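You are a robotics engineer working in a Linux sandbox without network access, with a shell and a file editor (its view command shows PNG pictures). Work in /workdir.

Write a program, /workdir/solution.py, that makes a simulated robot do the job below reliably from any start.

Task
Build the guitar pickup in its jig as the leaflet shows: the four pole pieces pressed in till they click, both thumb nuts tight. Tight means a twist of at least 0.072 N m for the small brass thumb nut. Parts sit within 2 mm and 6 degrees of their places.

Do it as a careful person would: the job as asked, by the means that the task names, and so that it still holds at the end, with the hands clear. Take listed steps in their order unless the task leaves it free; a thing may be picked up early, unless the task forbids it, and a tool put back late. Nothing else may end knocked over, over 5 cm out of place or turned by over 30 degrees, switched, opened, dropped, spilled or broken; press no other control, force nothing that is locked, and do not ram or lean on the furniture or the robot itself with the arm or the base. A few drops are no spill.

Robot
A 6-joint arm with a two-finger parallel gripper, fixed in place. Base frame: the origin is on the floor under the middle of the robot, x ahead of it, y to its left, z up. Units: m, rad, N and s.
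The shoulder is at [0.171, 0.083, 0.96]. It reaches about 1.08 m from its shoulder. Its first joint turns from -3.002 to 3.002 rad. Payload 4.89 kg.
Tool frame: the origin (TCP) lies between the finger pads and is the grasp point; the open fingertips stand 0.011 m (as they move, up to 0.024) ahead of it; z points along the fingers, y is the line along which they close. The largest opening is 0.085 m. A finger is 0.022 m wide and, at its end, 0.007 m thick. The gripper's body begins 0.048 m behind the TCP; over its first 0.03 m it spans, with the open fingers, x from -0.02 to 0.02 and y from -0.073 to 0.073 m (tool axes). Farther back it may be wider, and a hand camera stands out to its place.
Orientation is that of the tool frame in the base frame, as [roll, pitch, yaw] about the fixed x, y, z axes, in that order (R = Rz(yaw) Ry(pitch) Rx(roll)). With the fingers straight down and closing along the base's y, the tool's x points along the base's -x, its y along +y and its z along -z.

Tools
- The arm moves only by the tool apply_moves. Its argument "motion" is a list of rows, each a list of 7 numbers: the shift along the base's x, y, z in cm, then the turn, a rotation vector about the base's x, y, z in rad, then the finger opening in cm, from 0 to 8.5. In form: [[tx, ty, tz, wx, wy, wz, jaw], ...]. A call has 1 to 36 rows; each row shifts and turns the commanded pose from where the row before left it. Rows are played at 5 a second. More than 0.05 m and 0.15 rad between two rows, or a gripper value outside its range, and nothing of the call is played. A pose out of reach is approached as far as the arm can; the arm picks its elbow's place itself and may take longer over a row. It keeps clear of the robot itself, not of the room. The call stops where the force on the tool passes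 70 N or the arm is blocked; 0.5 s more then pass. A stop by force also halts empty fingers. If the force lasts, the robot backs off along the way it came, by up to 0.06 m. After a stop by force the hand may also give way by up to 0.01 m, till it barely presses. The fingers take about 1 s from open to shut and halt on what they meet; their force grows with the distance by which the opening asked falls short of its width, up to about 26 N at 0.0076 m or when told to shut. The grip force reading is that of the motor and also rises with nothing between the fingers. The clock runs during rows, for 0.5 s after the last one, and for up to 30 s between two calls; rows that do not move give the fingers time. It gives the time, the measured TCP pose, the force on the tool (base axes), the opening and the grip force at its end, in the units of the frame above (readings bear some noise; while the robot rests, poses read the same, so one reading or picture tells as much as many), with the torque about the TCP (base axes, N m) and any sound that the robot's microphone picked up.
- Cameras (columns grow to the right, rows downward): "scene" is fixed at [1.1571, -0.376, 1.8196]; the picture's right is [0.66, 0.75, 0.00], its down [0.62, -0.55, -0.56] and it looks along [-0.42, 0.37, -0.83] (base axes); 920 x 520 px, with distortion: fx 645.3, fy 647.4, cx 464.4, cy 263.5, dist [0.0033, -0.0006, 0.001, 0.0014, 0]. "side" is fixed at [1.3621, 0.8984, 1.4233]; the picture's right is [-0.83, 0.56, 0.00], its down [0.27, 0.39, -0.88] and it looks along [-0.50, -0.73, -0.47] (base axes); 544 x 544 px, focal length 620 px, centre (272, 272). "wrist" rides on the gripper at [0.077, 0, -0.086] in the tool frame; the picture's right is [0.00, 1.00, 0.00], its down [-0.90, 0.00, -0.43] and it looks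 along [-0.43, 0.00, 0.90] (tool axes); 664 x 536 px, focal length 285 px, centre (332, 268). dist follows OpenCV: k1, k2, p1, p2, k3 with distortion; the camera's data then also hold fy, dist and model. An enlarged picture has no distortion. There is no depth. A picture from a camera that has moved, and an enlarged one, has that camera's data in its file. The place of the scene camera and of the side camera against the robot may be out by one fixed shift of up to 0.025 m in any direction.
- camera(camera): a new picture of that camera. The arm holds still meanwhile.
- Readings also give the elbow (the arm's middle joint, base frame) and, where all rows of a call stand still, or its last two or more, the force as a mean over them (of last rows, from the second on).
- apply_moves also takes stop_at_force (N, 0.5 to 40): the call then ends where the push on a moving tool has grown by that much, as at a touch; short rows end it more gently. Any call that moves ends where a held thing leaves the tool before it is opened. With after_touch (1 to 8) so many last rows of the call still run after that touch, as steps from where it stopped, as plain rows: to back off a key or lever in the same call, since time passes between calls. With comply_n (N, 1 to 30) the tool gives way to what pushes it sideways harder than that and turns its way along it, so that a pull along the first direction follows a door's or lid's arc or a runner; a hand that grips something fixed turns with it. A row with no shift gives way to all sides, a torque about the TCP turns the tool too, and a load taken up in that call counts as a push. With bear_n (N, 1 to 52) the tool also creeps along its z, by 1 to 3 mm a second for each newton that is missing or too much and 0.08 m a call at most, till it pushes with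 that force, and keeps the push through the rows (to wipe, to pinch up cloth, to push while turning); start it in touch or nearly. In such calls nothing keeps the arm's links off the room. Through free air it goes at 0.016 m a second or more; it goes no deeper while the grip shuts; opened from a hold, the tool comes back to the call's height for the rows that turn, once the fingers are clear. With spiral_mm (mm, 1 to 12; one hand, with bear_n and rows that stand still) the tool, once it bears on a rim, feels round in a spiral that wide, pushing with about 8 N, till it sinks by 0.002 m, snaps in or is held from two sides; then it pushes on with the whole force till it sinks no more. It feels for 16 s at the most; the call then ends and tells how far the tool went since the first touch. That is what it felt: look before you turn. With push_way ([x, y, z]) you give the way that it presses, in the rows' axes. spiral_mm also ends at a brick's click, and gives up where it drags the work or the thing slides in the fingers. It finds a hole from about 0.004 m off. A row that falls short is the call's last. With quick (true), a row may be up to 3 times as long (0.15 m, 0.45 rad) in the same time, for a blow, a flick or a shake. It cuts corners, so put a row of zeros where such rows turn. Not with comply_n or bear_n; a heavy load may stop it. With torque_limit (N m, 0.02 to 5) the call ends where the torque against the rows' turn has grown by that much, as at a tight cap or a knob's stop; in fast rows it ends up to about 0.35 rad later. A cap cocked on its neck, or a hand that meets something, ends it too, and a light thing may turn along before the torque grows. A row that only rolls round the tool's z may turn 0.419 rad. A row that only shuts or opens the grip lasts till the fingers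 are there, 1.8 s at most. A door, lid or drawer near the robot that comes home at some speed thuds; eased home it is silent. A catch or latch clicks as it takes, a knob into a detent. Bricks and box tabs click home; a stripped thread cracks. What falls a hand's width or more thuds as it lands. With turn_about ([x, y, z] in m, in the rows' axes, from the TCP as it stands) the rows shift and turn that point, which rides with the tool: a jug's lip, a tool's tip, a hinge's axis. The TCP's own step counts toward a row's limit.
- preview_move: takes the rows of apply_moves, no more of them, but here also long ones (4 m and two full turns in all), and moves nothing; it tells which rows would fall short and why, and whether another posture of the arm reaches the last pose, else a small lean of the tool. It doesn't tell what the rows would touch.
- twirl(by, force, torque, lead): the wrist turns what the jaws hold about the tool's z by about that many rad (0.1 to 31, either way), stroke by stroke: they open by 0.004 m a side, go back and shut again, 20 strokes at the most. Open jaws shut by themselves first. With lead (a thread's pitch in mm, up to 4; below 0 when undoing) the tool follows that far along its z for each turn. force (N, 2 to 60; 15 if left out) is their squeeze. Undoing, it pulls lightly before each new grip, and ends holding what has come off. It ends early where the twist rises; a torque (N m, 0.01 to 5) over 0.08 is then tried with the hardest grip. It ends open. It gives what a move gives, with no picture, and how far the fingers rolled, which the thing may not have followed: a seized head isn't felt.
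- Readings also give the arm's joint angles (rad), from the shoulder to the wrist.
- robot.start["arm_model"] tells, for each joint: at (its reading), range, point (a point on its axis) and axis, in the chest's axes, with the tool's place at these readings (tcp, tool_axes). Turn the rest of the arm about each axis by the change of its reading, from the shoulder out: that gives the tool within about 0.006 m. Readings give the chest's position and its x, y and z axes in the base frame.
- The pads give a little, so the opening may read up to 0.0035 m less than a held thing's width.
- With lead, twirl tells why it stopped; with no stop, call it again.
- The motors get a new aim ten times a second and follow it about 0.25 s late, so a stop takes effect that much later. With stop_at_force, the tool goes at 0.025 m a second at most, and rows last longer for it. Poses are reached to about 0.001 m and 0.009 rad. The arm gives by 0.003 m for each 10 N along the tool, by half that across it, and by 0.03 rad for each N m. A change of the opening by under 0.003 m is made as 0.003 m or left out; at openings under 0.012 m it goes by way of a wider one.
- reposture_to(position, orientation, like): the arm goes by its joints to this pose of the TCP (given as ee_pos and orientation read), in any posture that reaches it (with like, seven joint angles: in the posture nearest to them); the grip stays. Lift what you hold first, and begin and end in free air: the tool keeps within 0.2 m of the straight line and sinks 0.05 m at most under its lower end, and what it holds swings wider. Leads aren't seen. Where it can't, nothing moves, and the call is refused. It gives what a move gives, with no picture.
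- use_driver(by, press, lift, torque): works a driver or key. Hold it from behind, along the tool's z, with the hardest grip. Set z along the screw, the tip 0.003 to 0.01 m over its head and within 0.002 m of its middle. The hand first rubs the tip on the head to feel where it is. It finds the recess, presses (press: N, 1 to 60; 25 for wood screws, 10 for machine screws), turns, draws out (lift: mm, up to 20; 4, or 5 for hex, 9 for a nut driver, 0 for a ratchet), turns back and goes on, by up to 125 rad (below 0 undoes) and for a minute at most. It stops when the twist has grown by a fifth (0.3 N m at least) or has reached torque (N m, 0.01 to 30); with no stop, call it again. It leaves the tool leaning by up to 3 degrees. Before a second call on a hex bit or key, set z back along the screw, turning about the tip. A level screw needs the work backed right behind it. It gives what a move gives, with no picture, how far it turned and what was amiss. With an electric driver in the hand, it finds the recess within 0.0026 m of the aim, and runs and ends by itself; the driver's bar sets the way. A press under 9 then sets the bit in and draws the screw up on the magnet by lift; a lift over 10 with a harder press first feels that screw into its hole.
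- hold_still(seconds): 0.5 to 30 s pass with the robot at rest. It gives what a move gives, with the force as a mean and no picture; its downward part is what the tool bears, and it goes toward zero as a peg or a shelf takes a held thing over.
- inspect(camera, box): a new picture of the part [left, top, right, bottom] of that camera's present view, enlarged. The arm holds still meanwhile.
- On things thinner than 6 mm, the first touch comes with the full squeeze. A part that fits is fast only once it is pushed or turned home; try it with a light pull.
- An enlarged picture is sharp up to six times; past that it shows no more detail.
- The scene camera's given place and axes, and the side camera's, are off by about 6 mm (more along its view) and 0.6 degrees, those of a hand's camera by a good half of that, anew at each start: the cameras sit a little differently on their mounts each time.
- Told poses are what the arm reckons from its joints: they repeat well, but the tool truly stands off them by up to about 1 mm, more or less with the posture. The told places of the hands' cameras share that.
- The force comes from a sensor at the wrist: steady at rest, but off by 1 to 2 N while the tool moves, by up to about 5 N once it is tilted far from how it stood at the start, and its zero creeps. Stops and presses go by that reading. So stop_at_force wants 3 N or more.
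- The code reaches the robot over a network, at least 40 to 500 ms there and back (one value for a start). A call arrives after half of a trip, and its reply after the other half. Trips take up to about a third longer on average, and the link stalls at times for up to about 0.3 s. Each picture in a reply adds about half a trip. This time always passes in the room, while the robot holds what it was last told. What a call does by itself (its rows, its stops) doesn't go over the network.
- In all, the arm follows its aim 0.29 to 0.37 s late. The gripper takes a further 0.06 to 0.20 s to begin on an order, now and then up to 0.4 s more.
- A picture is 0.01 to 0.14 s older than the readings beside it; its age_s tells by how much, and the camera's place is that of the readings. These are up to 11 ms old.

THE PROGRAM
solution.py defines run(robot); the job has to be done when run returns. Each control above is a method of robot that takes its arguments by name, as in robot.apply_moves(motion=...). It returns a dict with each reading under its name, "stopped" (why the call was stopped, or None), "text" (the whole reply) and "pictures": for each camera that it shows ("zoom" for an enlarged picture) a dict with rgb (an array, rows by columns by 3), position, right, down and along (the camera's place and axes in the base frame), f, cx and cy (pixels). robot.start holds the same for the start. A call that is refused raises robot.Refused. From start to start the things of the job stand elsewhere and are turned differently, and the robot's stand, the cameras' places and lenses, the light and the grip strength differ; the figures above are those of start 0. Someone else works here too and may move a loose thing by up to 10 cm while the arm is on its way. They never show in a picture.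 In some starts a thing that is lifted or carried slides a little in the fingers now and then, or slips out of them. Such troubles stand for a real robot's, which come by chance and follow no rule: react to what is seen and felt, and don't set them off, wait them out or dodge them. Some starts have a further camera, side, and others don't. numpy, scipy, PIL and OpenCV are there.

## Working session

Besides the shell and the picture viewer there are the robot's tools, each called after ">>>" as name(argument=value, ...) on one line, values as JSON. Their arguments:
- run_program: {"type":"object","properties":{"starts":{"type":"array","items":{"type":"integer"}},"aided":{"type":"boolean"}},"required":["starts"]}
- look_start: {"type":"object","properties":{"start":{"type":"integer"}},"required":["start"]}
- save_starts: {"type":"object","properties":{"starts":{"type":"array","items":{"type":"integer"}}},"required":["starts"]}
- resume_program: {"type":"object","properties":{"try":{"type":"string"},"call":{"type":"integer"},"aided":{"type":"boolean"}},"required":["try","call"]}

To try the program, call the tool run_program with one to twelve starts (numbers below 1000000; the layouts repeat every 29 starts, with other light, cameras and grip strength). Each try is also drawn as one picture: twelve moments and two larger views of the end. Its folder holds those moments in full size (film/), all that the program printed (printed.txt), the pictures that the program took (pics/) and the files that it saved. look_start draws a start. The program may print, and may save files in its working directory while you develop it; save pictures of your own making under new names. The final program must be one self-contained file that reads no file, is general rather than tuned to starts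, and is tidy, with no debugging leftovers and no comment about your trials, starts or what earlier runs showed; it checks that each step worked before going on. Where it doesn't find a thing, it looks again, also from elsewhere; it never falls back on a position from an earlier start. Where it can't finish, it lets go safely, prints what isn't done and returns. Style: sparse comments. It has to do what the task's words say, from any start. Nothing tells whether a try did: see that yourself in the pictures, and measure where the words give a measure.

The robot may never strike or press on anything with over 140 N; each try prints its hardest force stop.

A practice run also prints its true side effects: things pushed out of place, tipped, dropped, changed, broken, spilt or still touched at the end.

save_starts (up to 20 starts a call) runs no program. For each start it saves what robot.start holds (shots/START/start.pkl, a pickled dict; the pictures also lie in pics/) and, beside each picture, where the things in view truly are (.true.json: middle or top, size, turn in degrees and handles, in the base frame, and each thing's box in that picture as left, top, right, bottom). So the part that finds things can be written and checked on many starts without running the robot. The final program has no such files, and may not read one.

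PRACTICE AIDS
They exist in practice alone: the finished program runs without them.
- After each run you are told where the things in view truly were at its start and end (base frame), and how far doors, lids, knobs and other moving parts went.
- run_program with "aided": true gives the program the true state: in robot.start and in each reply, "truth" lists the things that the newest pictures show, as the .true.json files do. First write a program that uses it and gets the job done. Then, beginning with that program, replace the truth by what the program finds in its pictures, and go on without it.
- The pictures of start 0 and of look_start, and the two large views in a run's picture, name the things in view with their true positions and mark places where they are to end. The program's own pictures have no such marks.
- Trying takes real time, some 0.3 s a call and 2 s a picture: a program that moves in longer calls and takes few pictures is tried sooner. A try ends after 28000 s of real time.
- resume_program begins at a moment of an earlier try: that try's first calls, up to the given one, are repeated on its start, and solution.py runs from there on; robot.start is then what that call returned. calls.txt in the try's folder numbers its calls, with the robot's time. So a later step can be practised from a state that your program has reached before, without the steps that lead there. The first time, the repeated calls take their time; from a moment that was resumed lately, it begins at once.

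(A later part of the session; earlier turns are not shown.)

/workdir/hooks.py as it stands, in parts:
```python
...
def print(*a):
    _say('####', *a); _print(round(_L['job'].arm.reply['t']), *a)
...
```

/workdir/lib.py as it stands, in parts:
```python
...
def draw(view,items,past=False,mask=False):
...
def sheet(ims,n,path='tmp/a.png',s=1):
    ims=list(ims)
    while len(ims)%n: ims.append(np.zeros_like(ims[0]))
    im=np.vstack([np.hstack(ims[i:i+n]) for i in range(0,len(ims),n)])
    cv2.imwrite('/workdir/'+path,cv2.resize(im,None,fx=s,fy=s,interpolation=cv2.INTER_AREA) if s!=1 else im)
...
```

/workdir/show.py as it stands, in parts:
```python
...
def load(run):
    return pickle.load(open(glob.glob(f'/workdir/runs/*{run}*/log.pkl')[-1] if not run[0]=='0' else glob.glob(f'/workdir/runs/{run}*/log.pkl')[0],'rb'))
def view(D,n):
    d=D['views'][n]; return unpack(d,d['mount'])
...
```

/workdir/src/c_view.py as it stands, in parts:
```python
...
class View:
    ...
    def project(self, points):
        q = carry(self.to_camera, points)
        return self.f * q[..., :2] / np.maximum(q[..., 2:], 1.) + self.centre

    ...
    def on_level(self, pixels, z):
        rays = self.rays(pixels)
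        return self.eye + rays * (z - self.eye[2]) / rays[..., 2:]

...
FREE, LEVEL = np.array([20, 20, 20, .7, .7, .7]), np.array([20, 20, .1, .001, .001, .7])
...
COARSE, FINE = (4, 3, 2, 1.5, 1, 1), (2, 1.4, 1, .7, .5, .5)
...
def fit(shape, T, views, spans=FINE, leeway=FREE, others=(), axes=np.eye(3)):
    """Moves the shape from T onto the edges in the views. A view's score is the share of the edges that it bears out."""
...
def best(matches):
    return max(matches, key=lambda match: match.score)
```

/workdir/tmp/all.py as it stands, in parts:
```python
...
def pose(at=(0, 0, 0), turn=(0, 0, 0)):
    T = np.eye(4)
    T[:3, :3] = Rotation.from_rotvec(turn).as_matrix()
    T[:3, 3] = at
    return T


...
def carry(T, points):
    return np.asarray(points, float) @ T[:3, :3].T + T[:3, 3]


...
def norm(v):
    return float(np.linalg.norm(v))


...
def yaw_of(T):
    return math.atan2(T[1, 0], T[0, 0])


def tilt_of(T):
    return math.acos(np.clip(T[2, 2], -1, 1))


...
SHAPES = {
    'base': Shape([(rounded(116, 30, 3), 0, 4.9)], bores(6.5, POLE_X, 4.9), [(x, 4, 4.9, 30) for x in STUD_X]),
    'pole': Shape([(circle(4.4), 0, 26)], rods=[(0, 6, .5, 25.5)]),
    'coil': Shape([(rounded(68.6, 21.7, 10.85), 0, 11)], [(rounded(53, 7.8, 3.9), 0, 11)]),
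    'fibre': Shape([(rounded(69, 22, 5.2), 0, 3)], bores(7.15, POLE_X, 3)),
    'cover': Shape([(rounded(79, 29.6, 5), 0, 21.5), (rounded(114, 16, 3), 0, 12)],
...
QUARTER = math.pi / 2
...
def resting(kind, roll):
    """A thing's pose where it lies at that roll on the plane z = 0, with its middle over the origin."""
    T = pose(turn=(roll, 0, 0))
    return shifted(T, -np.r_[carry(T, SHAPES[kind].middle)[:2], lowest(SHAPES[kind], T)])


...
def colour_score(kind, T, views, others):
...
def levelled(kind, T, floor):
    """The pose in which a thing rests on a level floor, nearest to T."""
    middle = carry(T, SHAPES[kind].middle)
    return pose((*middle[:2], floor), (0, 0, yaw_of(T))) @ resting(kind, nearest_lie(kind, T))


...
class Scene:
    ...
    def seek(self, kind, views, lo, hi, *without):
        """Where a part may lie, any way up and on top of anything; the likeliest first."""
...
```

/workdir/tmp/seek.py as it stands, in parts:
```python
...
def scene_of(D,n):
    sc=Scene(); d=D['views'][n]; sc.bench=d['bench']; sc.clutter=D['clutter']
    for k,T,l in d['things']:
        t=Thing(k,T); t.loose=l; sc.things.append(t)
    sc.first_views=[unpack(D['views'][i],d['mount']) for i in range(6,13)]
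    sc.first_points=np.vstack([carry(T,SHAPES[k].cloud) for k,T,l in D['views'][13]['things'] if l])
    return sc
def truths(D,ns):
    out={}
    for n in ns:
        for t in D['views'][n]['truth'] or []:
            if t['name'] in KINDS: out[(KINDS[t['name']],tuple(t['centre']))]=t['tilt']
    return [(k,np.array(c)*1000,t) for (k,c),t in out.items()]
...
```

```bash
cd /workdir && cat src/j_hand.py src/k_job.py; cat hooks.py build.py lib.py show.py tr.sh
```

```text
# ---------------------------------------------------------------- taking and putting down

class Handler(Looker):
    def pick(self, part, grip):
        arm, scene = self.arm, self.scene
        back = pose((0, 0, -grip.bite - 7))
        self.travel(arm.within_reach(grip.tool @ pose((0, 0, -38))), grip.wide)
        if abs(arm.gap - grip.wide) > 1:
            arm.set_jaw(grip.wide)
        arm.go(grip.tool @ back, step=10)
        view = arm.look(part.middle, 2.2 * part.shape.radius + 30)
        match = fit(part.shape, part.pose, [view], FINE, UPRIGHT if part.kind in ROUND else STEADY, scene.solids(part))
        if match.score < .25 or norm(match.pose[:3, 3] - part.pose[:3, 3]) > 2.5:
            raise Trouble(f'the {NAMES[part.kind]} has moved')
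        target, part.pose = match.pose @ inv(part.pose) @ grip.tool, match.pose
        if part.kind in ROUND:
            target = shifted(grip.tool, target[:3, 3] - grip.tool[:3, 3])
        if arm.feel(target @ pose((0, 0, 1.5 * grip.on_bench))):
            short = (inv(arm.tool) @ target)[2, 3]
            if short > grip.bite - 1.2:
                pads = itertools.product((-8, 0, 8), (-grip.wide / 2 - 3, grip.wide / 2 + 3), [tip_reach(grip.wide)])
                scene.bumps = np.vstack([scene.bumps, carry(arm.tool, list(pads))])
                raise Trouble(f'a finger met something beside the {NAMES[part.kind]}')
            arm.go(arm.aim @ pose((0, 0, -.5)))
        arm.set_jaw(0)
        if abs(arm.gap - grip.shut) > 4:
            arm.set_jaw(grip.wide)
            raise Trouble(f'the fingers missed the {NAMES[part.kind]}')
        self.part, self.held = part, in_fingers(part, arm.tool)
        scene.bumps = scene.bumps[np.linalg.norm(scene.bumps - part.middle, axis=1) > part.shape.radius + 15]
        arm.go(arm.within_reach(shifted(arm.aim, 12 * UP)), step=4)
        arm.go(arm.within_reach(shifted(arm.aim, 25 * UP)), step=10)
        self.check_held()

    def holds_part(self):
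        return self.part is not None and self.arm.gap > HOLDS[self.part.kind][0].width - 4

    def check_held(self):
        """Measures how the part sits in the fingers."""
        arm, part = self.arm, self.part
        if not self.holds_part():
            raise Trouble(f'the {NAMES[part.kind]} slipped out')
        view = arm.look(carry(arm.tool @ self.held, part.shape.middle), 2.4 * part.shape.radius + 25)
        leeway = np.array((3, .3, .1, .002, .002, .002) if part.kind in ROUND else (3, .5, 1.5, .05, .2, .05))
        match = fit(part.shape, view.tool @ self.held, [view], FINE + (.4, .4), leeway, axes=view.tool[:3, :3])
        if match.score < .55 and part.kind not in ROUND:
            starts = [view.tool @ turned(shifted(self.held, (x, 0, 0)), (0, pitch, 0))
                      for x, pitch in itertools.product((0, 4, -4, 8, -8), (0, .15, -.15, .3, -.3))]
            match = best([match] + [fit(part.shape, T, [view], COARSE + FINE, leeway * 2, axes=view.tool[:3, :3]) for T in starts])
        self.held, part.pose = inv(view.tool) @ match.pose, match.pose
        return match.score

    def let_go(self):
        arm, part = self.arm, self.part
        part.pose, self.part = arm.tool @ self.held, None
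        arm.set_jaw(arm.gap + 6)
        arm.go(arm.within_reach(arm.aim @ pose((0, 0, -16))), step=6)

    def set_down(self):
        """Lays the held part on a free piece of the bench."""
        arm, scene, part = self.arm, self.scene, self.part
        width = HOLDS[part.kind][0].width
        spots = scene.free_spots(max(part.shape.hi[0] - width / 2, 0), width / 2 + 16, part.middle, part)
        for spot in spots:
            tool = placings(self.held, spot)[0]
            sunk = max(scene.bench + .5 - hand_corners(tool, arm.gap, arm.gap + 6)[:, 2].min(), 0)
            above = shifted(tool, UP * (sunk + 20))
            if (abs(yaw_and_lean(tool)[0]) > 2.3 or arm.spare_reach(above) < 8 or self.brushes(tool, 30)
                    or norm(spot[:2, 3] - part.middle[:2]) < 20):
                continue
            self.travel(above)
            arm.feel(shifted(tool, -2 * UP), step=3)
            part.pose = arm.tool @ self.held
            if part.pose[2, 3] < scene.bench + sunk + 2.5:
                self.let_go()
                part.pose = pose((*part.pose[:2, 3], scene.bench), (0, 0, yaw_of(part.pose)))
                return
            scene.bumps = np.vstack([scene.bumps, part.cloud[::10]])
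            return self.set_down()
        raise GiveUp(f'there is no room to put the {NAMES[part.kind]} down')

    def take(self, part, seat=None, depth=0):
        """Picks a part up, after putting aside what lies on it or leaves the fingers no room."""
        scene = self.scene
        self.locate(part)
        others = [thing for thing in scene.things if thing.loose and thing is not part and thing.kind != 'pole'
                  and norm(thing.middle - part.middle) < thing.shape.radius + part.shape.radius + 15]
        in_way = [thing for thing in others if part.lies_under(thing) and not thing.lies_under(part)]
        grip = None if in_way else best_grip(self.arm, scene, part, seat)
        if not in_way and (grip is None or grip.cost > 7):
            freed = [(best_grip(self.arm, scene, part, seat, [thing]), thing) for thing in others if not thing.lies_under(part)]
            in_way = [thing for other, thing in freed if other and (grip is None or other.cost < grip.cost - 2)]
        if in_way and depth < 3:
            self.take(in_way[0], None, depth + 1)
            self.set_down()
            return self.take(part, seat, depth + 1)
        if grip is None:
            scene.bumps = scene.bumps[:0]
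            raise Trouble(f'there is no room to grip the {NAMES[part.kind]}')
        self.pick(part, grip)


# ---------------------------------------------------------------- the job

STEPS = ([('base', 0)] + [('pole', x) for x in POLE_X] + [(kind, 0) for kind in ('coil', 'fibre', 'cover', 'ring')]
         + [('nut', x) for x in STUD_X])
NUDGES = ((0, 0), (0, 0), (.6, 0), (-.6, 0), (0, .6), (0, -.6), (1.2, 0), (-1.2, 0), (0, 1.2), (0, -1.2))
TIGHT, PITCH = .12, .7


class Job(Handler):
    def seat_of(self, kind, x):
        foot = self.stack[0].pose if self.stack else self.jig.pose @ pose((0, 0, JIG_FLOOR))
        return foot @ pose((x, 0, SEATS[kind].height))

    def stack_views(self, x=0., width=170):
        point = carry(self.jig.pose, (x, 0, 20))
        return self.close_views(point, width, yaw_of(self.jig.pose), 46)

    def next_part(self, kind):
        """The nearest loose part of a kind."""
        while True:
            parts = [thing for thing in self.scene.all(kind) if thing.loose]
            if parts:
                return min(parts, key=lambda part: norm(part.middle - self.arm.tool[:3, 3]))
            self.search_again(kind)

    def clear_seat(self, part, seat):
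        """Puts aside the loose things that lie where the part or the fingers have to go."""
        for thing in [thing for thing in self.scene.things if thing.loose and thing is not part and thing.kind != 'pole']:
            if (abs(carry(inv(seat), thing.cloud)[:, :2]) < part.shape.hi[:2] + (3, 8)).all(1).any():
                self.take(thing)
                self.set_down()

    def lower_onto(self, seat):
        """Lowers the held part into its place, feeling about where it stands on the rim."""
        arm, part = self.arm, self.part
        guide = SEATS[part.kind]
        self.travel(shifted(placings(self.held, seat)[0], UP * (guide.rim + 8)))
        for nudge in NUDGES:
            self.check_held()
            if part.kind in ROUND:
                hand = hand_pose((0, 0, 0), math.pi / 2)
                goal = shifted(hand, seat[:3, 3] - carry(hand, self.held[:3, 3]))
            else:
                goal = can_place(arm, part.kind, self.held, seat, self.scene.obstacles(seat[:3, 3], part))
            if goal is None:
                raise Trouble(f'the {NAMES[part.kind]} sits badly in the fingers')
            goal = shifted(goal, seat[:3, :2] @ nudge)
            hover = shifted(goal, UP * (guide.rim + 2.5))
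            arm.settle(hover, carry(self.held, [(x, 0, 0) for x in (part.shape.lo[0], part.shape.hi[0])]), .3)
            arm.feel(shifted(arm.aim, -UP * (guide.rim + 4)), 4 if part.kind in ROUND else 5)
            if arm.tool[2, 3] - goal[2, 3] < guide.slack:
                return
            arm.go(shifted(arm.aim, UP * (hover[2, 3] + 3 - arm.aim[2, 3])), step=6)
        raise Trouble(f'the {NAMES[part.kind]} did not go in')

    def confirm(self, part, seat, x=0.):
        """Looks whether a part sits in its place, and where the base plate now lies."""
        scene = self.scene
        views = self.stack_views(x, 100 if part.kind == 'nut' else 170)
        start = shifted(part.pose, seat[:3, 3] - part.pose[:3, 3])
        match = best(fit(part.shape, T, views, COARSE + FINE, FREE / 4, scene.solids(part)) for T in (seat, part.pose, start))
        part.pose = match.pose
        miss = difference(match.pose, seat)
        tilt = 0 if part.kind in ROUND else tilt_of(match.pose)
        if match.score < .3 or norm(miss[:2]) > 2 or abs(miss[2]) > 1.5 or tilt > .06:
            raise Trouble(f'the {NAMES[part.kind]} is not in its place')
        part.pose, part.loose = shifted(seat, (*miss[:2], 0)), False
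        self.stack.append(part)
        self.follow_base(views)

    def follow_base(self, views):
        """The base plate has some play in the jig; it is measured by itself or by what hides it."""
        base = self.stack[0]
        top = ([part for part in self.stack if part.kind in ('cover', 'ring')] or [base])[-1]
        if self.stack[-1].kind != 'nut':
            match = fit(top.shape, top.pose, views, FINE, LEVEL / 4, self.scene.solids(top))
            top.pose = match.pose
            base.pose = pose((*top.pose[:2, 3], base.pose[2, 3]), (0, 0, yaw_of(top.pose)))

    def fit_pole(self, part, seat):
        arm = self.arm
        arm.sounds = []
        self.lower_onto(seat)
        for force in (15, 20):
            if not arm.heard('snap'):
                arm.feel(shifted(arm.aim, -12 * UP), force, 1.5)
        self.let_go()
        top = hand_pose(carry(seat, (0, 0, part.shape.hi[2] + tip_reach(0))), math.pi / 2)
        if not arm.heard('snap'):
            self.travel(shifted(top, 8 * UP), 0)
            arm.set_jaw(0)
            arm.feel(shifted(top, -25 * UP), 40, 1.5)
            arm.go(shifted(top, 12 * UP), step=6)
            if not arm.heard('snap'):
                raise Trouble('the pole piece did not click')
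        part.pose, part.loose = seat, False
        self.stack.append(part)
        self.follow_base(self.stack_views())

    def stud_seat(self, x):
        seat = self.seat_of('nut', x)
        match = fit(SHAPES['stud'], seat, self.stack_views(x, 70), FINE[1:], UPRIGHT / 3)
        return match.pose if match.score > .3 and norm(match.pose[:3, 3] - seat[:3, 3]) < 1.5 else seat

    def screw_down(self, part, seat):
        """Turns a nut until it is tight, centring the hand on the stud now and then."""
        arm = self.arm
        foot = HOLDS['nut'][0].foot + tip_reach(part.shape.hi[0] * 2)
        height = (arm.tool @ self.held)[2, 3] - seat[2, 3]
        part.pose, self.part = seat, None
        arm.set_jaw(arm.gap + 10)
        for _ in range(8):
            arm.settle(hand_pose(carry(seat, (0, 0, foot + np.clip(height - 1.5, 0, 3))), 1.2), [(0, 0, 20)], .4)
            if arm.twirl(12, TIGHT, PITCH):
                break
            height -= 12 * PITCH / 2 / math.pi
        else:
            raise Trouble('the thumb nut did not come tight')
        arm.go(shifted(arm.aim, 20 * UP), step=6)

    def install(self, kind, x):
        scene = self.scene
        part = self.next_part(kind)
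        self.clear_seat(part, self.seat_of(kind, x))
        if kind == 'base':
            self.jig.pose = fit(self.jig.shape, self.jig.pose, self.stack_views(0, 200), FINE, LEVEL / 4, scene.solids(self.jig)).pose
        seat = self.stud_seat(x) if kind == 'nut' else self.seat_of(kind, x)
        for _ in range(3):
            self.take(part, seat)
            if kind in ROUND or can_place(self.arm, kind, self.held, seat, scene.obstacles(seat[:3, 3], part)) is not None:
                break
            self.set_down()
        else:
            raise Trouble(f'no grip serves to fit the {NAMES[kind]}')
        if kind == 'pole':
            return self.fit_pole(part, seat)
        self.lower_onto(seat)
        if kind == 'nut':
            self.screw_down(part, seat)
        else:
            self.let_go()
        self.confirm(part, seat, x)

    def recover(self):
        """Gets the hand empty and clear."""
        arm = self.arm
        if self.holds_part():
            arm.go(arm.within_reach(shifted(arm.aim, 20 * UP)), step=6)
            self.set_down()
        elif self.part:
            self.scene.things.remove(self.part)
            self.part = None
        arm.go(arm.within_reach(arm.aim @ pose((0, 0, -20))), step=6)

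    def persist(self, kind, x):
        for attempt in range(8):
            try:
                if attempt:
                    self.recover()
                return self.install(kind, x)
            except Trouble as trouble:
                print('Trying again:', trouble)
        raise GiveUp(f'the {NAMES[kind]} could not be fitted')

    def withdraw(self):
        try:
            self.recover()
        except (Trouble, GiveUp):
            self.part = None
            self.arm.set_jaw(self.arm.gap + 8)
        if self.jig:
            self.travel(hand_pose((*self.jig.pose[:2, 3] - (130, 60), self.scene.bench + 200)), Arm.OPEN)


def run(robot):
    job = Job(robot)
    try:
        job.survey()
        for kind, x in STEPS:
            job.persist(kind, x)
        print('The pickup is built.')
    except (Trouble, GiveUp, robot.Refused) as reason:
        print(f'Stopped: {reason}. Not fitted:', ', '.join(NAMES[kind] for kind, _ in STEPS[len(job.stack):]))
    try:
        job.withdraw()
    except (Trouble, robot.Refused) as reason:
        print('The arm could not withdraw:', reason)


# ==== development hooks
import pickle, time, traceback
np.set_printoptions(precision=2, suppress=True, linewidth=200)
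_L = dict(views=[], events=[], job=None, depth=0, f=None, calls=0)
def _say(*a):
    j = _L['job']; t = j.arm.reply['t'] if j else 0
    _L['f'].write('%6.1f v%-3d %s%s\n' % (t, len(_L['views']), ' ' * _L['depth'], ' '.join(str(x) for x in a))); _L['f'].flush()
def _p(T):
    return '(%.1f %.1f %.1f y%.2f t%.2f)' % (*T[:3, 3], yaw_of(T), tilt_of(T))
def _fmt(x):
    if isinstance(x, Thing): return x.kind + _p(x.pose)
    if isinstance(x, Grip): return 'Grip(c%.1f %s yaw%.2f lean%.2f shut%.1f wide%.1f bite%.1f bench%d direct%d)' % (x.cost, x.tool[:3, 3], yaw_and_lean(x.tool)[0], norm(yaw_and_lean(x.tool)[1]), x.shut, x.wide, x.bite, x.on_bench, x.direct)
    if isinstance(x, np.ndarray) and x.shape == (4, 4): return _p(x)
    if isinstance(x, float): return '%.2f' % x
    if isinstance(x, (list, np.ndarray)): return '[%d]' % len(x)
    return str(x)
def _trace(cls, name, after=None):
    f = getattr(cls, name)
    def g(self, *a, **k):
        if not after: _say('>', name, *map(_fmt, a))
        _L['depth'] += 1
        try: r = f(self, *a, **k)
        finally: _L['depth'] -= 1
        if after: _say(name, after(self, r, *a))
        return r
    setattr(cls, name, g)
_look = Arm.look
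def _look2(self, point, width):
    v = _look(self, point, width); v.n = len(_L['views'])
    _L['views'].append(dict(rgb=cv2.imencode('.jpg', v.rgb, [cv2.IMWRITE_JPEG_QUALITY, 97, cv2.IMWRITE_JPEG_SAMPLING_FACTOR, cv2.IMWRITE_JPEG_SAMPLING_FACTOR_444])[1], f=v.f, cx=v.centre[0] + .5, cy=v.centre[1] + .5, tool=v.tool, gap=v.gap, mount=self.mount,
                            things=[(t.kind, t.pose, t.loose) for t in _L['job'].scene.things], bench=_L['job'].scene.bench, truth=_L.get('truth'), held=_L['job'].part and (_L['job'].part.kind, _L['job'].held)))
    return v
Arm.look = _look2
_read = Arm.read
def _read2(self, reply):
    _read(self, reply); _L['calls'] += 1
    x = [l for l in reply.get('text', '').splitlines() if l.startswith('heard') or 'out of reach' in l]
    s = reply.get('stopped')
    if x or s and 'as much as was asked' not in s: _say('!!', x, s, 'gap %.1f' % self.gap, self.tool[:3, 3])
Arm.read = _read2
_fit = fit
def fit(shape, T, views, *a, **k):
    m = _fit(shape, T, views, *a, **k)
    import sys
    who = sys._getframe(1).f_code.co_name
    if who == '<genexpr>': who = sys._getframe(3).f_code.co_name
    if who in ('pick', 'check_held', 'confirm', 'follow_base', 'stud_seat', 'install', 'locate'):
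        kind = [n for n, s in SHAPES.items() if s is shape][0]
        _L['events'].append((who, kind, [v.n for v in views], T, m.pose, m.score))
        _say('  fit', who, kind, _p(m.pose), 'd', difference(m.pose, T) * (1, 1, 1, 100, 100, 100), 's', m.scores)
    return m
_identify = identify
def identify(kind, guess, views, *a):
    m = _identify(kind, guess, views, *a)
    _L['events'].append(('identify', kind, [v.n for v in views], guess, m and m.pose, m and m.score))
    if m or len(views) == 2: _say('  identify', kind, m and _p(m.pose), m and m.scores)
    return m
for _n in ('survey', 'search_again', 'take', 'pick', 'set_down', 'install', 'lower_onto', 'let_go', 'confirm', 'recover', 'screw_down', 'withdraw'):
    _trace(Job, _n)
_trace(Job, 'touch_bench', lambda s, r: (round(s.scene.bench, 2), difference(s.arm.mount, MOUNT) * (1, 1, 1, 1e3, 1e3, 1e3), len(s.scene.clutter)))
_trace(Job, 'check_held', lambda s, r: '%s %s gap %.1f' % (s.held[:3, 3], rotvec(inv(DOWN) @ s.held), s.arm.gap))
_trace(Arm, 'feel', lambda s, r, T, *a: '%d short %.2f at %s F %s %s' % (r, s.tool[2, 3] - T[2, 3], s.tool[:3, 3], s.force, a))
_trace(Arm, 'settle', lambda s, r, T, P, w: (carry(s.tool, P) - carry(T, P))[:, :2].ravel())
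_trace(Arm, 'twirl', lambda s, r, *a: (r, s.tool[:3, 3], [l for l in s.reply['text'].splitlines() if l.split(':')[0] in ('fingers rolled', 'strokes', 'moment')]))
_init = Job.__init__
def _init2(self, robot):
    _init(self, robot); _L['job'] = self
Job.__init__ = _init2
_print = print
def print(*a):
    _say('####', *a); _print(round(_L['job'].arm.reply['t']), *a)
_run = run
class _Spy:
    def __init__(s, r): s.r = r; s.start = r.start; s.Refused = r.Refused
    def __getattr__(s, n):
        def f(**k):
            o = getattr(s.r, n)(**k)
            if n == 'inspect': _L['truth'] = o.get('truth')
            return o
        return f
def run(robot):
    robot = _Spy(robot)
    _L.update(views=[], events=[], job=None, depth=0, f=open('trace.txt', 'w'))
    t0 = time.process_time()
    try: _run(robot)
    except Exception:
        print(traceback.format_exc()[-900:])
    j = _L['job']
    _print('cpu', round(time.process_time() - t0), 'views', len(_L['views']), 'calls', _L['calls'])
    pickle.dump(dict(views=_L['views'], events=_L['events'], clutter=j.scene.clutter, things=[(t.kind, t.pose, t.loose) for t in j.scene.things]), open('log.pkl', 'wb'))
import glob,sys
s=''.join(open(f).read() for f in sorted(glob.glob('/workdir/src/*.py')))
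for f in sys.argv[1:]: s+=open('/workdir/'+f).read()
compile(s,'solution.py','exec'); open('/workdir/solution.py','w').write(s)
import glob,pickle
SRC=''.join(open(f).read() for f in sorted(glob.glob('/workdir/src/*.py')))
exec(compile(SRC,'/workdir/tmp/all.py','exec')); open('/workdir/tmp/all.py','w').write(SRC)
np.set_printoptions(precision=2,suppress=True,linewidth=170)
def logview(l,mount):
    C=np.eye(4); C[:3,:3]=Rotation.from_matrix(np.array([l['right'],l['down'],l['along']]).T).as_matrix(); C[:3,3]=l['position']*1000
    t=C@inv(MOUNT); r=pose(np.array(l['st']['ee_pos'])*1000,Rotation.from_euler('xyz',l['st']['orientation']).as_rotvec())
    d=difference(r,t)/2
    return View(l,turned(shifted(t,d[:3]),d[3:]*.6),l['st']['finger_gap']*1000,mount)
def draw(view,items,past=False,mask=False):
    im=np.ascontiguousarray(view.rgb[...,::-1]).copy()
    if mask:
        cv2.drawContours(im,cv2.findContours(1-view.free,cv2.RETR_LIST,cv2.CHAIN_APPROX_NONE)[0],-1,(255,255,0),1)
    for k,(s,T) in enumerate(items):
        p,t,n=visible_edges(s,T,view,[o for j,o in enumerate(items) if j!=k])
        if len(p):
            for u in view.project(carry(T,p)): cv2.circle(im,tuple(np.round(u*16).astype(int)),12,(0,255,0) if k%2==0 else (255,128,0),-1,cv2.LINE_AA,4)
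    return im
def sheet(ims,n,path='tmp/a.png',s=1):
    ims=list(ims)
    while len(ims)%n: ims.append(np.zeros_like(ims[0]))
    im=np.vstack([np.hstack(ims[i:i+n]) for i in range(0,len(ims),n)])
    cv2.imwrite('/workdir/'+path,cv2.resize(im,None,fx=s,fy=s,interpolation=cv2.INTER_AREA) if s!=1 else im)
KINDS={'studded base plate':'base','copper coil':'coil','red fibre plate':'fibre','cream pickup cover':'cover','wooden mounting ring':'ring','steel pole piece':'pole','small brass thumb nut':'nut'}
def pack(v): return dict(rgb=cv2.imencode('.png',v.rgb)[1],f=v.f,cx=v.centre[0]+.5,cy=v.centre[1]+.5,tool=v.tool,gap=v.gap)
def unpack(d,mount=MOUNT): return View({**d,'rgb':cv2.imdecode(d['rgb'],1)},d['tool'],d['gap'],mount)
class Spy:
    """wraps the robot: keeps newest truth"""
    def __init__(s,r): s.r=r; s.start=r.start; s.Refused=r.Refused; s.truth={}; s.last=[]
    def __getattr__(s,n):
        def f(**k):
            o=getattr(s.r,n)(**k)
            if o.get('truth'):
                s.last=[t for t in o['truth'] if t['name'] in KINDS]
                for t in s.last: s.truth[(t['name'],tuple(t['centre']))]=t
            return o
        return f
import sys; from lib import *
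def load(run):
    return pickle.load(open(glob.glob(f'/workdir/runs/*{run}*/log.pkl')[-1] if not run[0]=='0' else glob.glob(f'/workdir/runs/{run}*/log.pkl')[0],'rb'))
def view(D,n):
    d=D['views'][n]; return unpack(d,d['mount'])
def picture(D,n,plain=False):
    v=view(D,n); ev=[e for e in D['events'] if n in e[2] and e[4] is not None]
    im=draw(v,[] if plain else [(SHAPES[e[1]],e[4]) for e in ev[-6:]][::-1])
    cv2.putText(im,f'{n} '+' '.join(f'{e[0]}:{e[1]}' for e in ev[-2:]),(8,24),0,.8,(255,255,255),2); return im
if __name__=='__main__':
    D=load(sys.argv[1]); ns=sys.argv[2:]
    ims=[picture(D,int(n.rstrip('p')),n.endswith('p')) for n in ns]; k=len(ims)
    sheet(ims,min(k,4) if k not in (5,6) else 3,'tmp/a.png',1 if k<3 else .7 if k<7 else .6)
#!/bin/bash
# tr.sh RUN FROM TO : compact trace between sim times
awk -v a=${2:-0} -v b=${3:-99999} '$1>=a && $1<=b' runs/*$1*/trace.txt | sed -e 's/  */ /g' -e 's/; the commanded pose is now the measured one//' | cut -c1-${4:-170}
```

```bash
cd /workdir && ls runs | tail -20; ls shots | head -3; python - <<'E'
import json,glob
f=sorted(glob.glob('shots/*/pics/*scene.true.json'))[0]
d=json.load(open(f))
d=d if isinstance(d,list) else d.get('things',d)
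for t in d: print({k:v for k,v in t.items() if k!='box'})
E
grep -h "fit check_held" runs/018*/trace.txt | awk '{print $5, $NF}' | tr -d '[]' | sort | awk '{a[$1]=a[$1]" "$2} END{for(k in a)print k,a[k]}'; cat tmp/seek.py
```

```text
011_start29
012_start29
013_start29
014_start58
015_start87
016_start87
017_start87
018_start87
018_start88
018_start97
019_start30
020_start40
021_start40
022_start40
022_start41
022_start42
022_start46
023_start35
023_start43
023_start47
0
1
10
{'name': 'studded base plate', 'centre': [0.814, 0.177, 0.875], 'size': [0.116, 0.03, 0.03], 'yaw': 89.0, 'tilt': 0, 'foot_top_z': [0.86, 0.89]}
{'name': 'copper coil', 'centre': [0.723, 0.175, 0.865], 'size': [0.069, 0.022, 0.011], 'yaw': -7.0, 'tilt': 0, 'foot_top_z': [0.86, 0.871]}
{'name': 'red fibre plate', 'centre': [0.851, -0.103, 0.868], 'size': [0.069, 0.022, 0.003], 'yaw': 58.0, 'tilt': 10, 'foot_top_z': [0.86, 0.875]}
{'name': 'cream pickup cover', 'centre': [0.906, 0.199, 0.871], 'size': [0.114, 0.03, 0.022], 'yaw': 46.0, 'tilt': 0, 'foot_top_z': [0.86, 0.881]}
{'name': 'wooden mounting ring', 'centre': [0.721, -0.118, 0.871], 'size': [0.124, 0.046, 0.005], 'yaw': -90.0, 'tilt': 10, 'foot_top_z': [0.86, 0.882]}
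{'name': 'steel pole piece', 'centre': [0.75, 0.119, 0.877], 'size': [0.006, 0.006, 0.026], 'yaw': -90.0, 'tilt': 0, 'foot_top_z': [0.864, 0.89]}
{'name': 'steel pole piece', 'centre': [0.75, 0.083, 0.877], 'size': [0.006, 0.006, 0.026], 'yaw': -90.0, 'tilt': 0, 'foot_top_z': [0.864, 0.89]}
{'name': 'steel pole piece', 'centre': [0.75, 0.047, 0.877], 'size': [0.006, 0.006, 0.026], 'yaw': -90.0, 'tilt': 0, 'foot_top_z': [0.864, 0.89]}
{'name': 'steel pole piece', 'centre': [0.75, 0.011, 0.877], 'size': [0.006, 0.006, 0.026], 'yaw': -90.0, 'tilt': 0, 'foot_top_z': [0.864, 0.89]}
{'name': 'small brass thumb nut', 'centre': [0.835, -0.213, 0.867], 'size': [0.015, 0.014, 0.014], 'yaw': -14.0, 'tilt': 0, 'foot_top_z': [0.86, 0.874]}
{'name': 'small brass thumb nut', 'centre': [0.801, -0.248, 0.867], 'size': [0.015, 0.014, 0.014], 'yaw': 121.0, 'tilt': 0, 'foot_top_z': [0.86, 0.874]}
pole  0.49 0.59 0.63 0.65 0.67 0.68 0.71 0.72 0.75 0.75 0.75 0.77 0.78 0.81 0.82 0.83
nut  0.7 0.73 0.75 0.76 0.78 0.78 0.78 0.79 0.79
base  0.7 0.74 0.77 0.78 0.8 0.85
ring  0.62 0.71 0.75 0.83
fibre  0.75 0.75 0.81 0.84 0.87
cover  0.71 0.74 0.8 0.83
coil  0.79 0.84 0.86 0.87
import sys; sys.path.insert(0,'/workdir')
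from show import *
import time
CASES={'022_start41':50,'022_start42':39,'022_start40':33,'023_start43':42,'023_start47':52,'023_start35':54}
def scene_of(D,n):
    sc=Scene(); d=D['views'][n]; sc.bench=d['bench']; sc.clutter=D['clutter']
    for k,T,l in d['things']:
        t=Thing(k,T); t.loose=l; sc.things.append(t)
    sc.first_views=[unpack(D['views'][i],d['mount']) for i in range(6,13)]
    sc.first_points=np.vstack([carry(T,SHAPES[k].cloud) for k,T,l in D['views'][13]['things'] if l])
    return sc
def truths(D,ns):
    out={}
    for n in ns:
        for t in D['views'][n]['truth'] or []:
            if t['name'] in KINDS: out[(KINDS[t['name']],tuple(t['centre']))]=t['tilt']
    return [(k,np.array(c)*1000,t) for (k,c),t in out.items()]
if __name__=='__main__':
  mode=sys.argv[1]
  for run in sys.argv[2:]:
    n=CASES[run]; D=load(run); sc=scene_of(D,n); TR=truths(D,range(n,n+7))
    lost=[(k,c,t) for k,c,t in TR if not any(norm(th.middle-c)<8 for th in sc.all(k))]
    def lab(f,kind,L):
        m=carry(f.pose,SHAPES[kind].middle); c,t=min(L,key=lambda x:norm(x[0]-m)); e=norm(c-m)
        return '%s%.1f/t%d:%d s%.2f c%.2f'%('*' if e<4 else '',e,math.degrees(tilt_of(f.pose)),t,f.score,f.colour)
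    if mode=='close':
      for i in range(n+7,len(D['views']),2):
        V=[view(D,i),view(D,i+1)]; p=V[0].on_level(np.array([332.,268.]),870)
        kind,c,t=min(lost,key=lambda x:norm(x[1]-p)); r=SHAPES[kind].radius+12; t0=time.time()
        R=sc.seek(kind,V,c[:2]-r+3,c[:2]+r+3)
        print(run[-2:],i,kind,'%ds'%(time.time()-t0),' | '.join(lab(f,kind,[(c,t) for k,c,t in lost if k==kind]) for f in R[:3]),flush=True)
      continue
    for kind in sorted({k for k,_,_ in lost}):
        L=[(c,t) for k,c,t in lost if k==kind]; mid=np.mean([c for c,t in L],0)[:2]+(13,-17); t0=time.time()
        V=[view(D,i) for i in (range(n,n+3) if mode=='ring' else range(n+3,n+7))]
        R=sc.seek(kind,V,mid-130,mid+130)
        print(run[-2:],kind,len(L),'%ds'%(time.time()-t0),' | '.join(lab(f,kind,L) for f in R[:len(L)+1]),flush=True)
```

```bash
cd /workdir && cat > tmp/nut.py <<'E'
import sys; sys.path.insert(0,'/workdir'); sys.path.insert(0,'/workdir/tmp')
from seek import *
ims=[]
for run,n,i in (('022_start41',50,57),('022_start41',50,59),('022_start40',33,46)):
    D=load(run); sc=scene_of(D,n); TR=truths(D,range(n,n+7))
    V=[view(D,i),view(D,i+1)]; p=V[0].on_level(np.array([332.,268.]),870)
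    kind,c,t=min([x for x in TR if x[0]=='nut'],key=lambda x:norm(x[1]-p)); r=25
    R=sc.seek('nut',V,c[:2]-r,c[:2]+r); f=R[0]
    L=fit(SHAPES['nut'],levelled('nut',f.pose,sc.bench),V,COARSE+FINE,LEVEL)
    print(run,c,t,carry(f.pose,SHAPES['nut'].middle),math.degrees(tilt_of(f.pose)),f.score,carry(L.pose,SHAPES['nut'].middle),L.score)
    for T in (None,f.pose,L.pose):
        im=draw(V[0],[] if T is None else [(SHAPES['nut'],T)]); u,v=V[0].project(c).astype(int)
        ims.append(cv2.resize(im[max(v-110,0):v+110,max(u-110,0):u+110],(400,400),interpolation=cv2.INTER_CUBIC))
sheet(ims,3)
E
OMP_NUM_THREADS=1 python tmp/nut.py
```

```text
022_start41 [908. -88. 867.] 90 [908.   -87.4  868.43] 116.94495647594833 0.6545407019597747 [907.61 -87.69 867.55] 0.4869726891578007
022_start41 [ 836. -187.  867.] 90 [ 836.32 -186.56  869.18] 113.90854601153961 0.6233634168065545 [ 836.27 -187.2   867.55] 0.45191054976841066
022_start40 [740. -86. 867.] 90 [739.58 -86.17 866.97] 109.71387895029031 0.6035332129679316 [739.35 -86.35 867.4 ] 0.462244830105055
```

View /workdir/tmp/a.png

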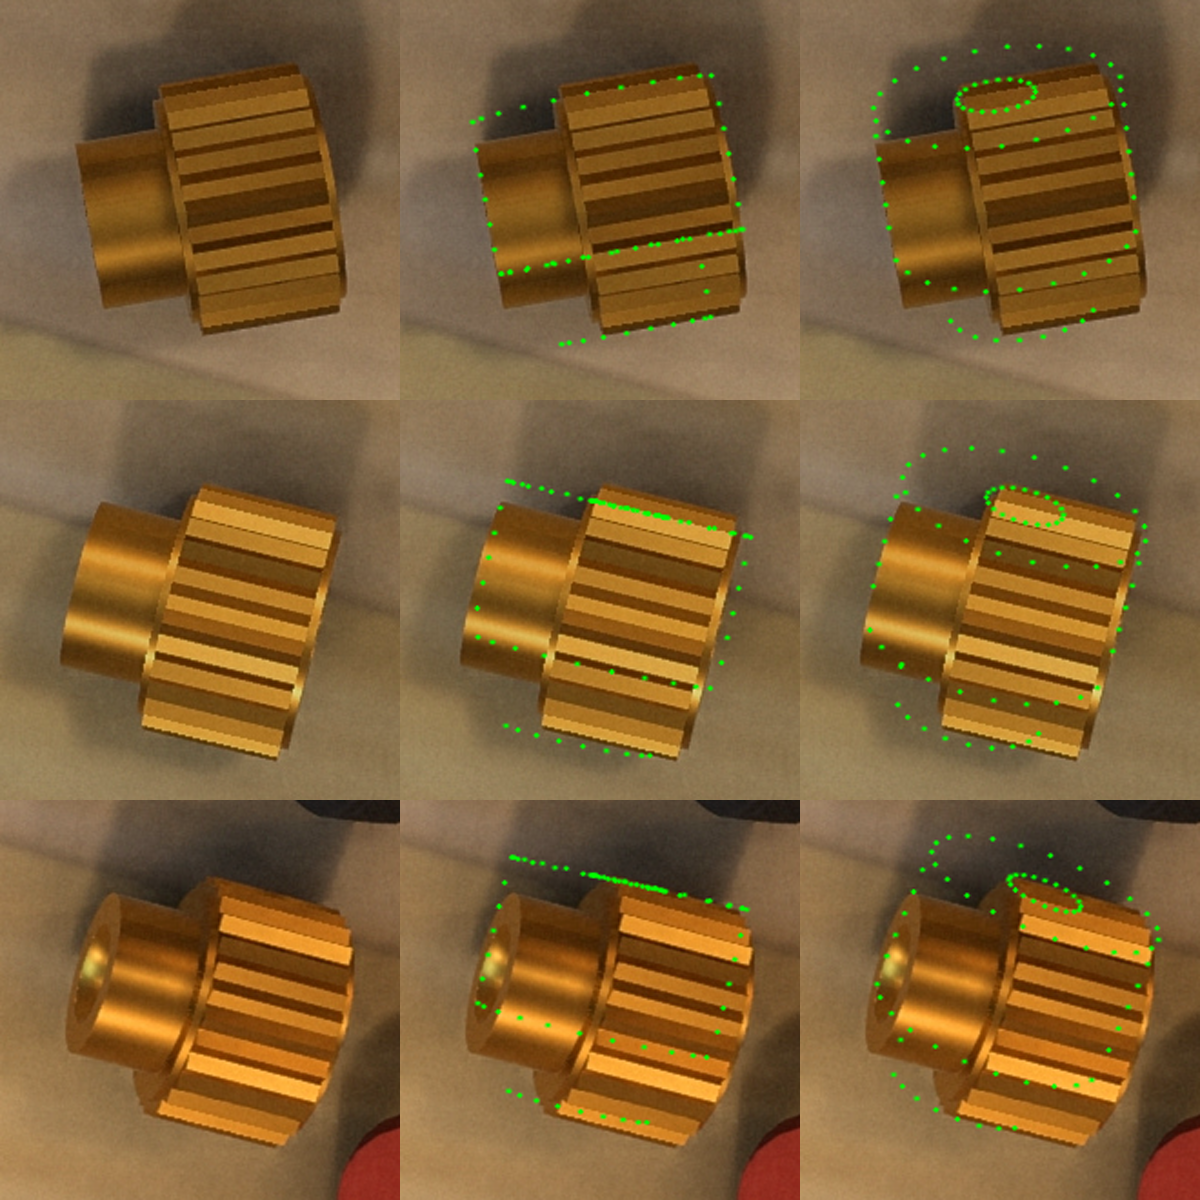

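```bash
cd /workdir && cat > tmp/nut.py <<'E'
import sys; sys.path.insert(0,'/workdir'); sys.path.insert(0,'/workdir/tmp')
from seek import *
ims=[]
for run,n,i in (('022_start41',50,57),('022_start41',50,59),('022_start40',33,46)):
    D=load(run); sc=scene_of(D,n); TR=truths(D,range(n,n+7))
    V=[view(D,i),view(D,i+1)]; p=V[0].on_level(np.array([332.,268.]),870)
    kind,c,t=min([x for x in TR if x[0]=='nut'],key=lambda x:norm(x[1]-p)); r=25
    out=[]
    for yaw in np.arange(12)*math.pi/6:
        G=pose((*c[:2],sc.bench),(0,0,yaw))@resting('nut',QUARTER)
        L=fit(SHAPES['nut'],G,V,COARSE+FINE,LEVEL); out.append(L)
    print(run,' '.join('%d:%.2f/%.2f'%(math.degrees(yaw_of(L.pose)),L.score,colour_score('nut',L.pose,V,[])) for L in out))
    L=best(out); F=fit(SHAPES['nut'],L.pose,V,FINE); print(math.degrees(tilt_of(F.pose)),F.score,carry(F.pose,SHAPES['nut'].middle),c)
    for v,T in ((V[0],L.pose),(V[1],L.pose),(V[0],F.pose)):
        im=draw(v,[] if T is None else [(SHAPES['nut'],T)]); u,v=v.project(c).astype(int)
        ims.append(cv2.resize(im[max(v-110,0):v+110,max(u-110,0):u+110],(400,400),interpolation=cv2.INTER_CUBIC))
sheet(ims,3)
E
OMP_NUM_THREADS=1 python tmp/nut.py
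```

```text
022_start41 -1:0.28/0.65 27:0.50/0.62 58:0.32/0.66 94:0.43/0.68 119:0.50/0.63 150:0.35/0.60 -169:0.40/0.66 -151:0.71/0.70 -116:0.30/0.67 -93:0.44/0.58 -62:0.49/0.62 -29:0.38/0.66
90.15598394436432 0.7187492925205611 [907.47 -87.94 868.1 ] [908. -88. 867.]
022_start41 2:0.49/0.65 33:0.32/0.67 59:0.42/0.68 91:0.48/0.65 119:0.41/0.64 152:0.29/0.65 -178:0.68/0.68 -157:0.35/0.68 -120:0.40/0.56 -91:0.45/0.61 -56:0.42/0.64 -33:0.34/0.69
90.73706412588291 0.6621575846416183 [ 836.77 -186.91  866.98] [ 836. -187.  867.]
022_start40 2:0.38/0.55 31:0.28/0.57 66:0.43/0.60 89:0.45/0.58 121:0.34/0.56 150:0.31/0.57 -179:0.70/0.59 -156:0.32/0.54 -121:0.43/0.46 -90:0.46/0.48 -56:0.41/0.54 -31:0.36/0.60
92.18704256325579 0.7079511719781157 [739.65 -86.33 867.41] [740. -86. 867.]
```

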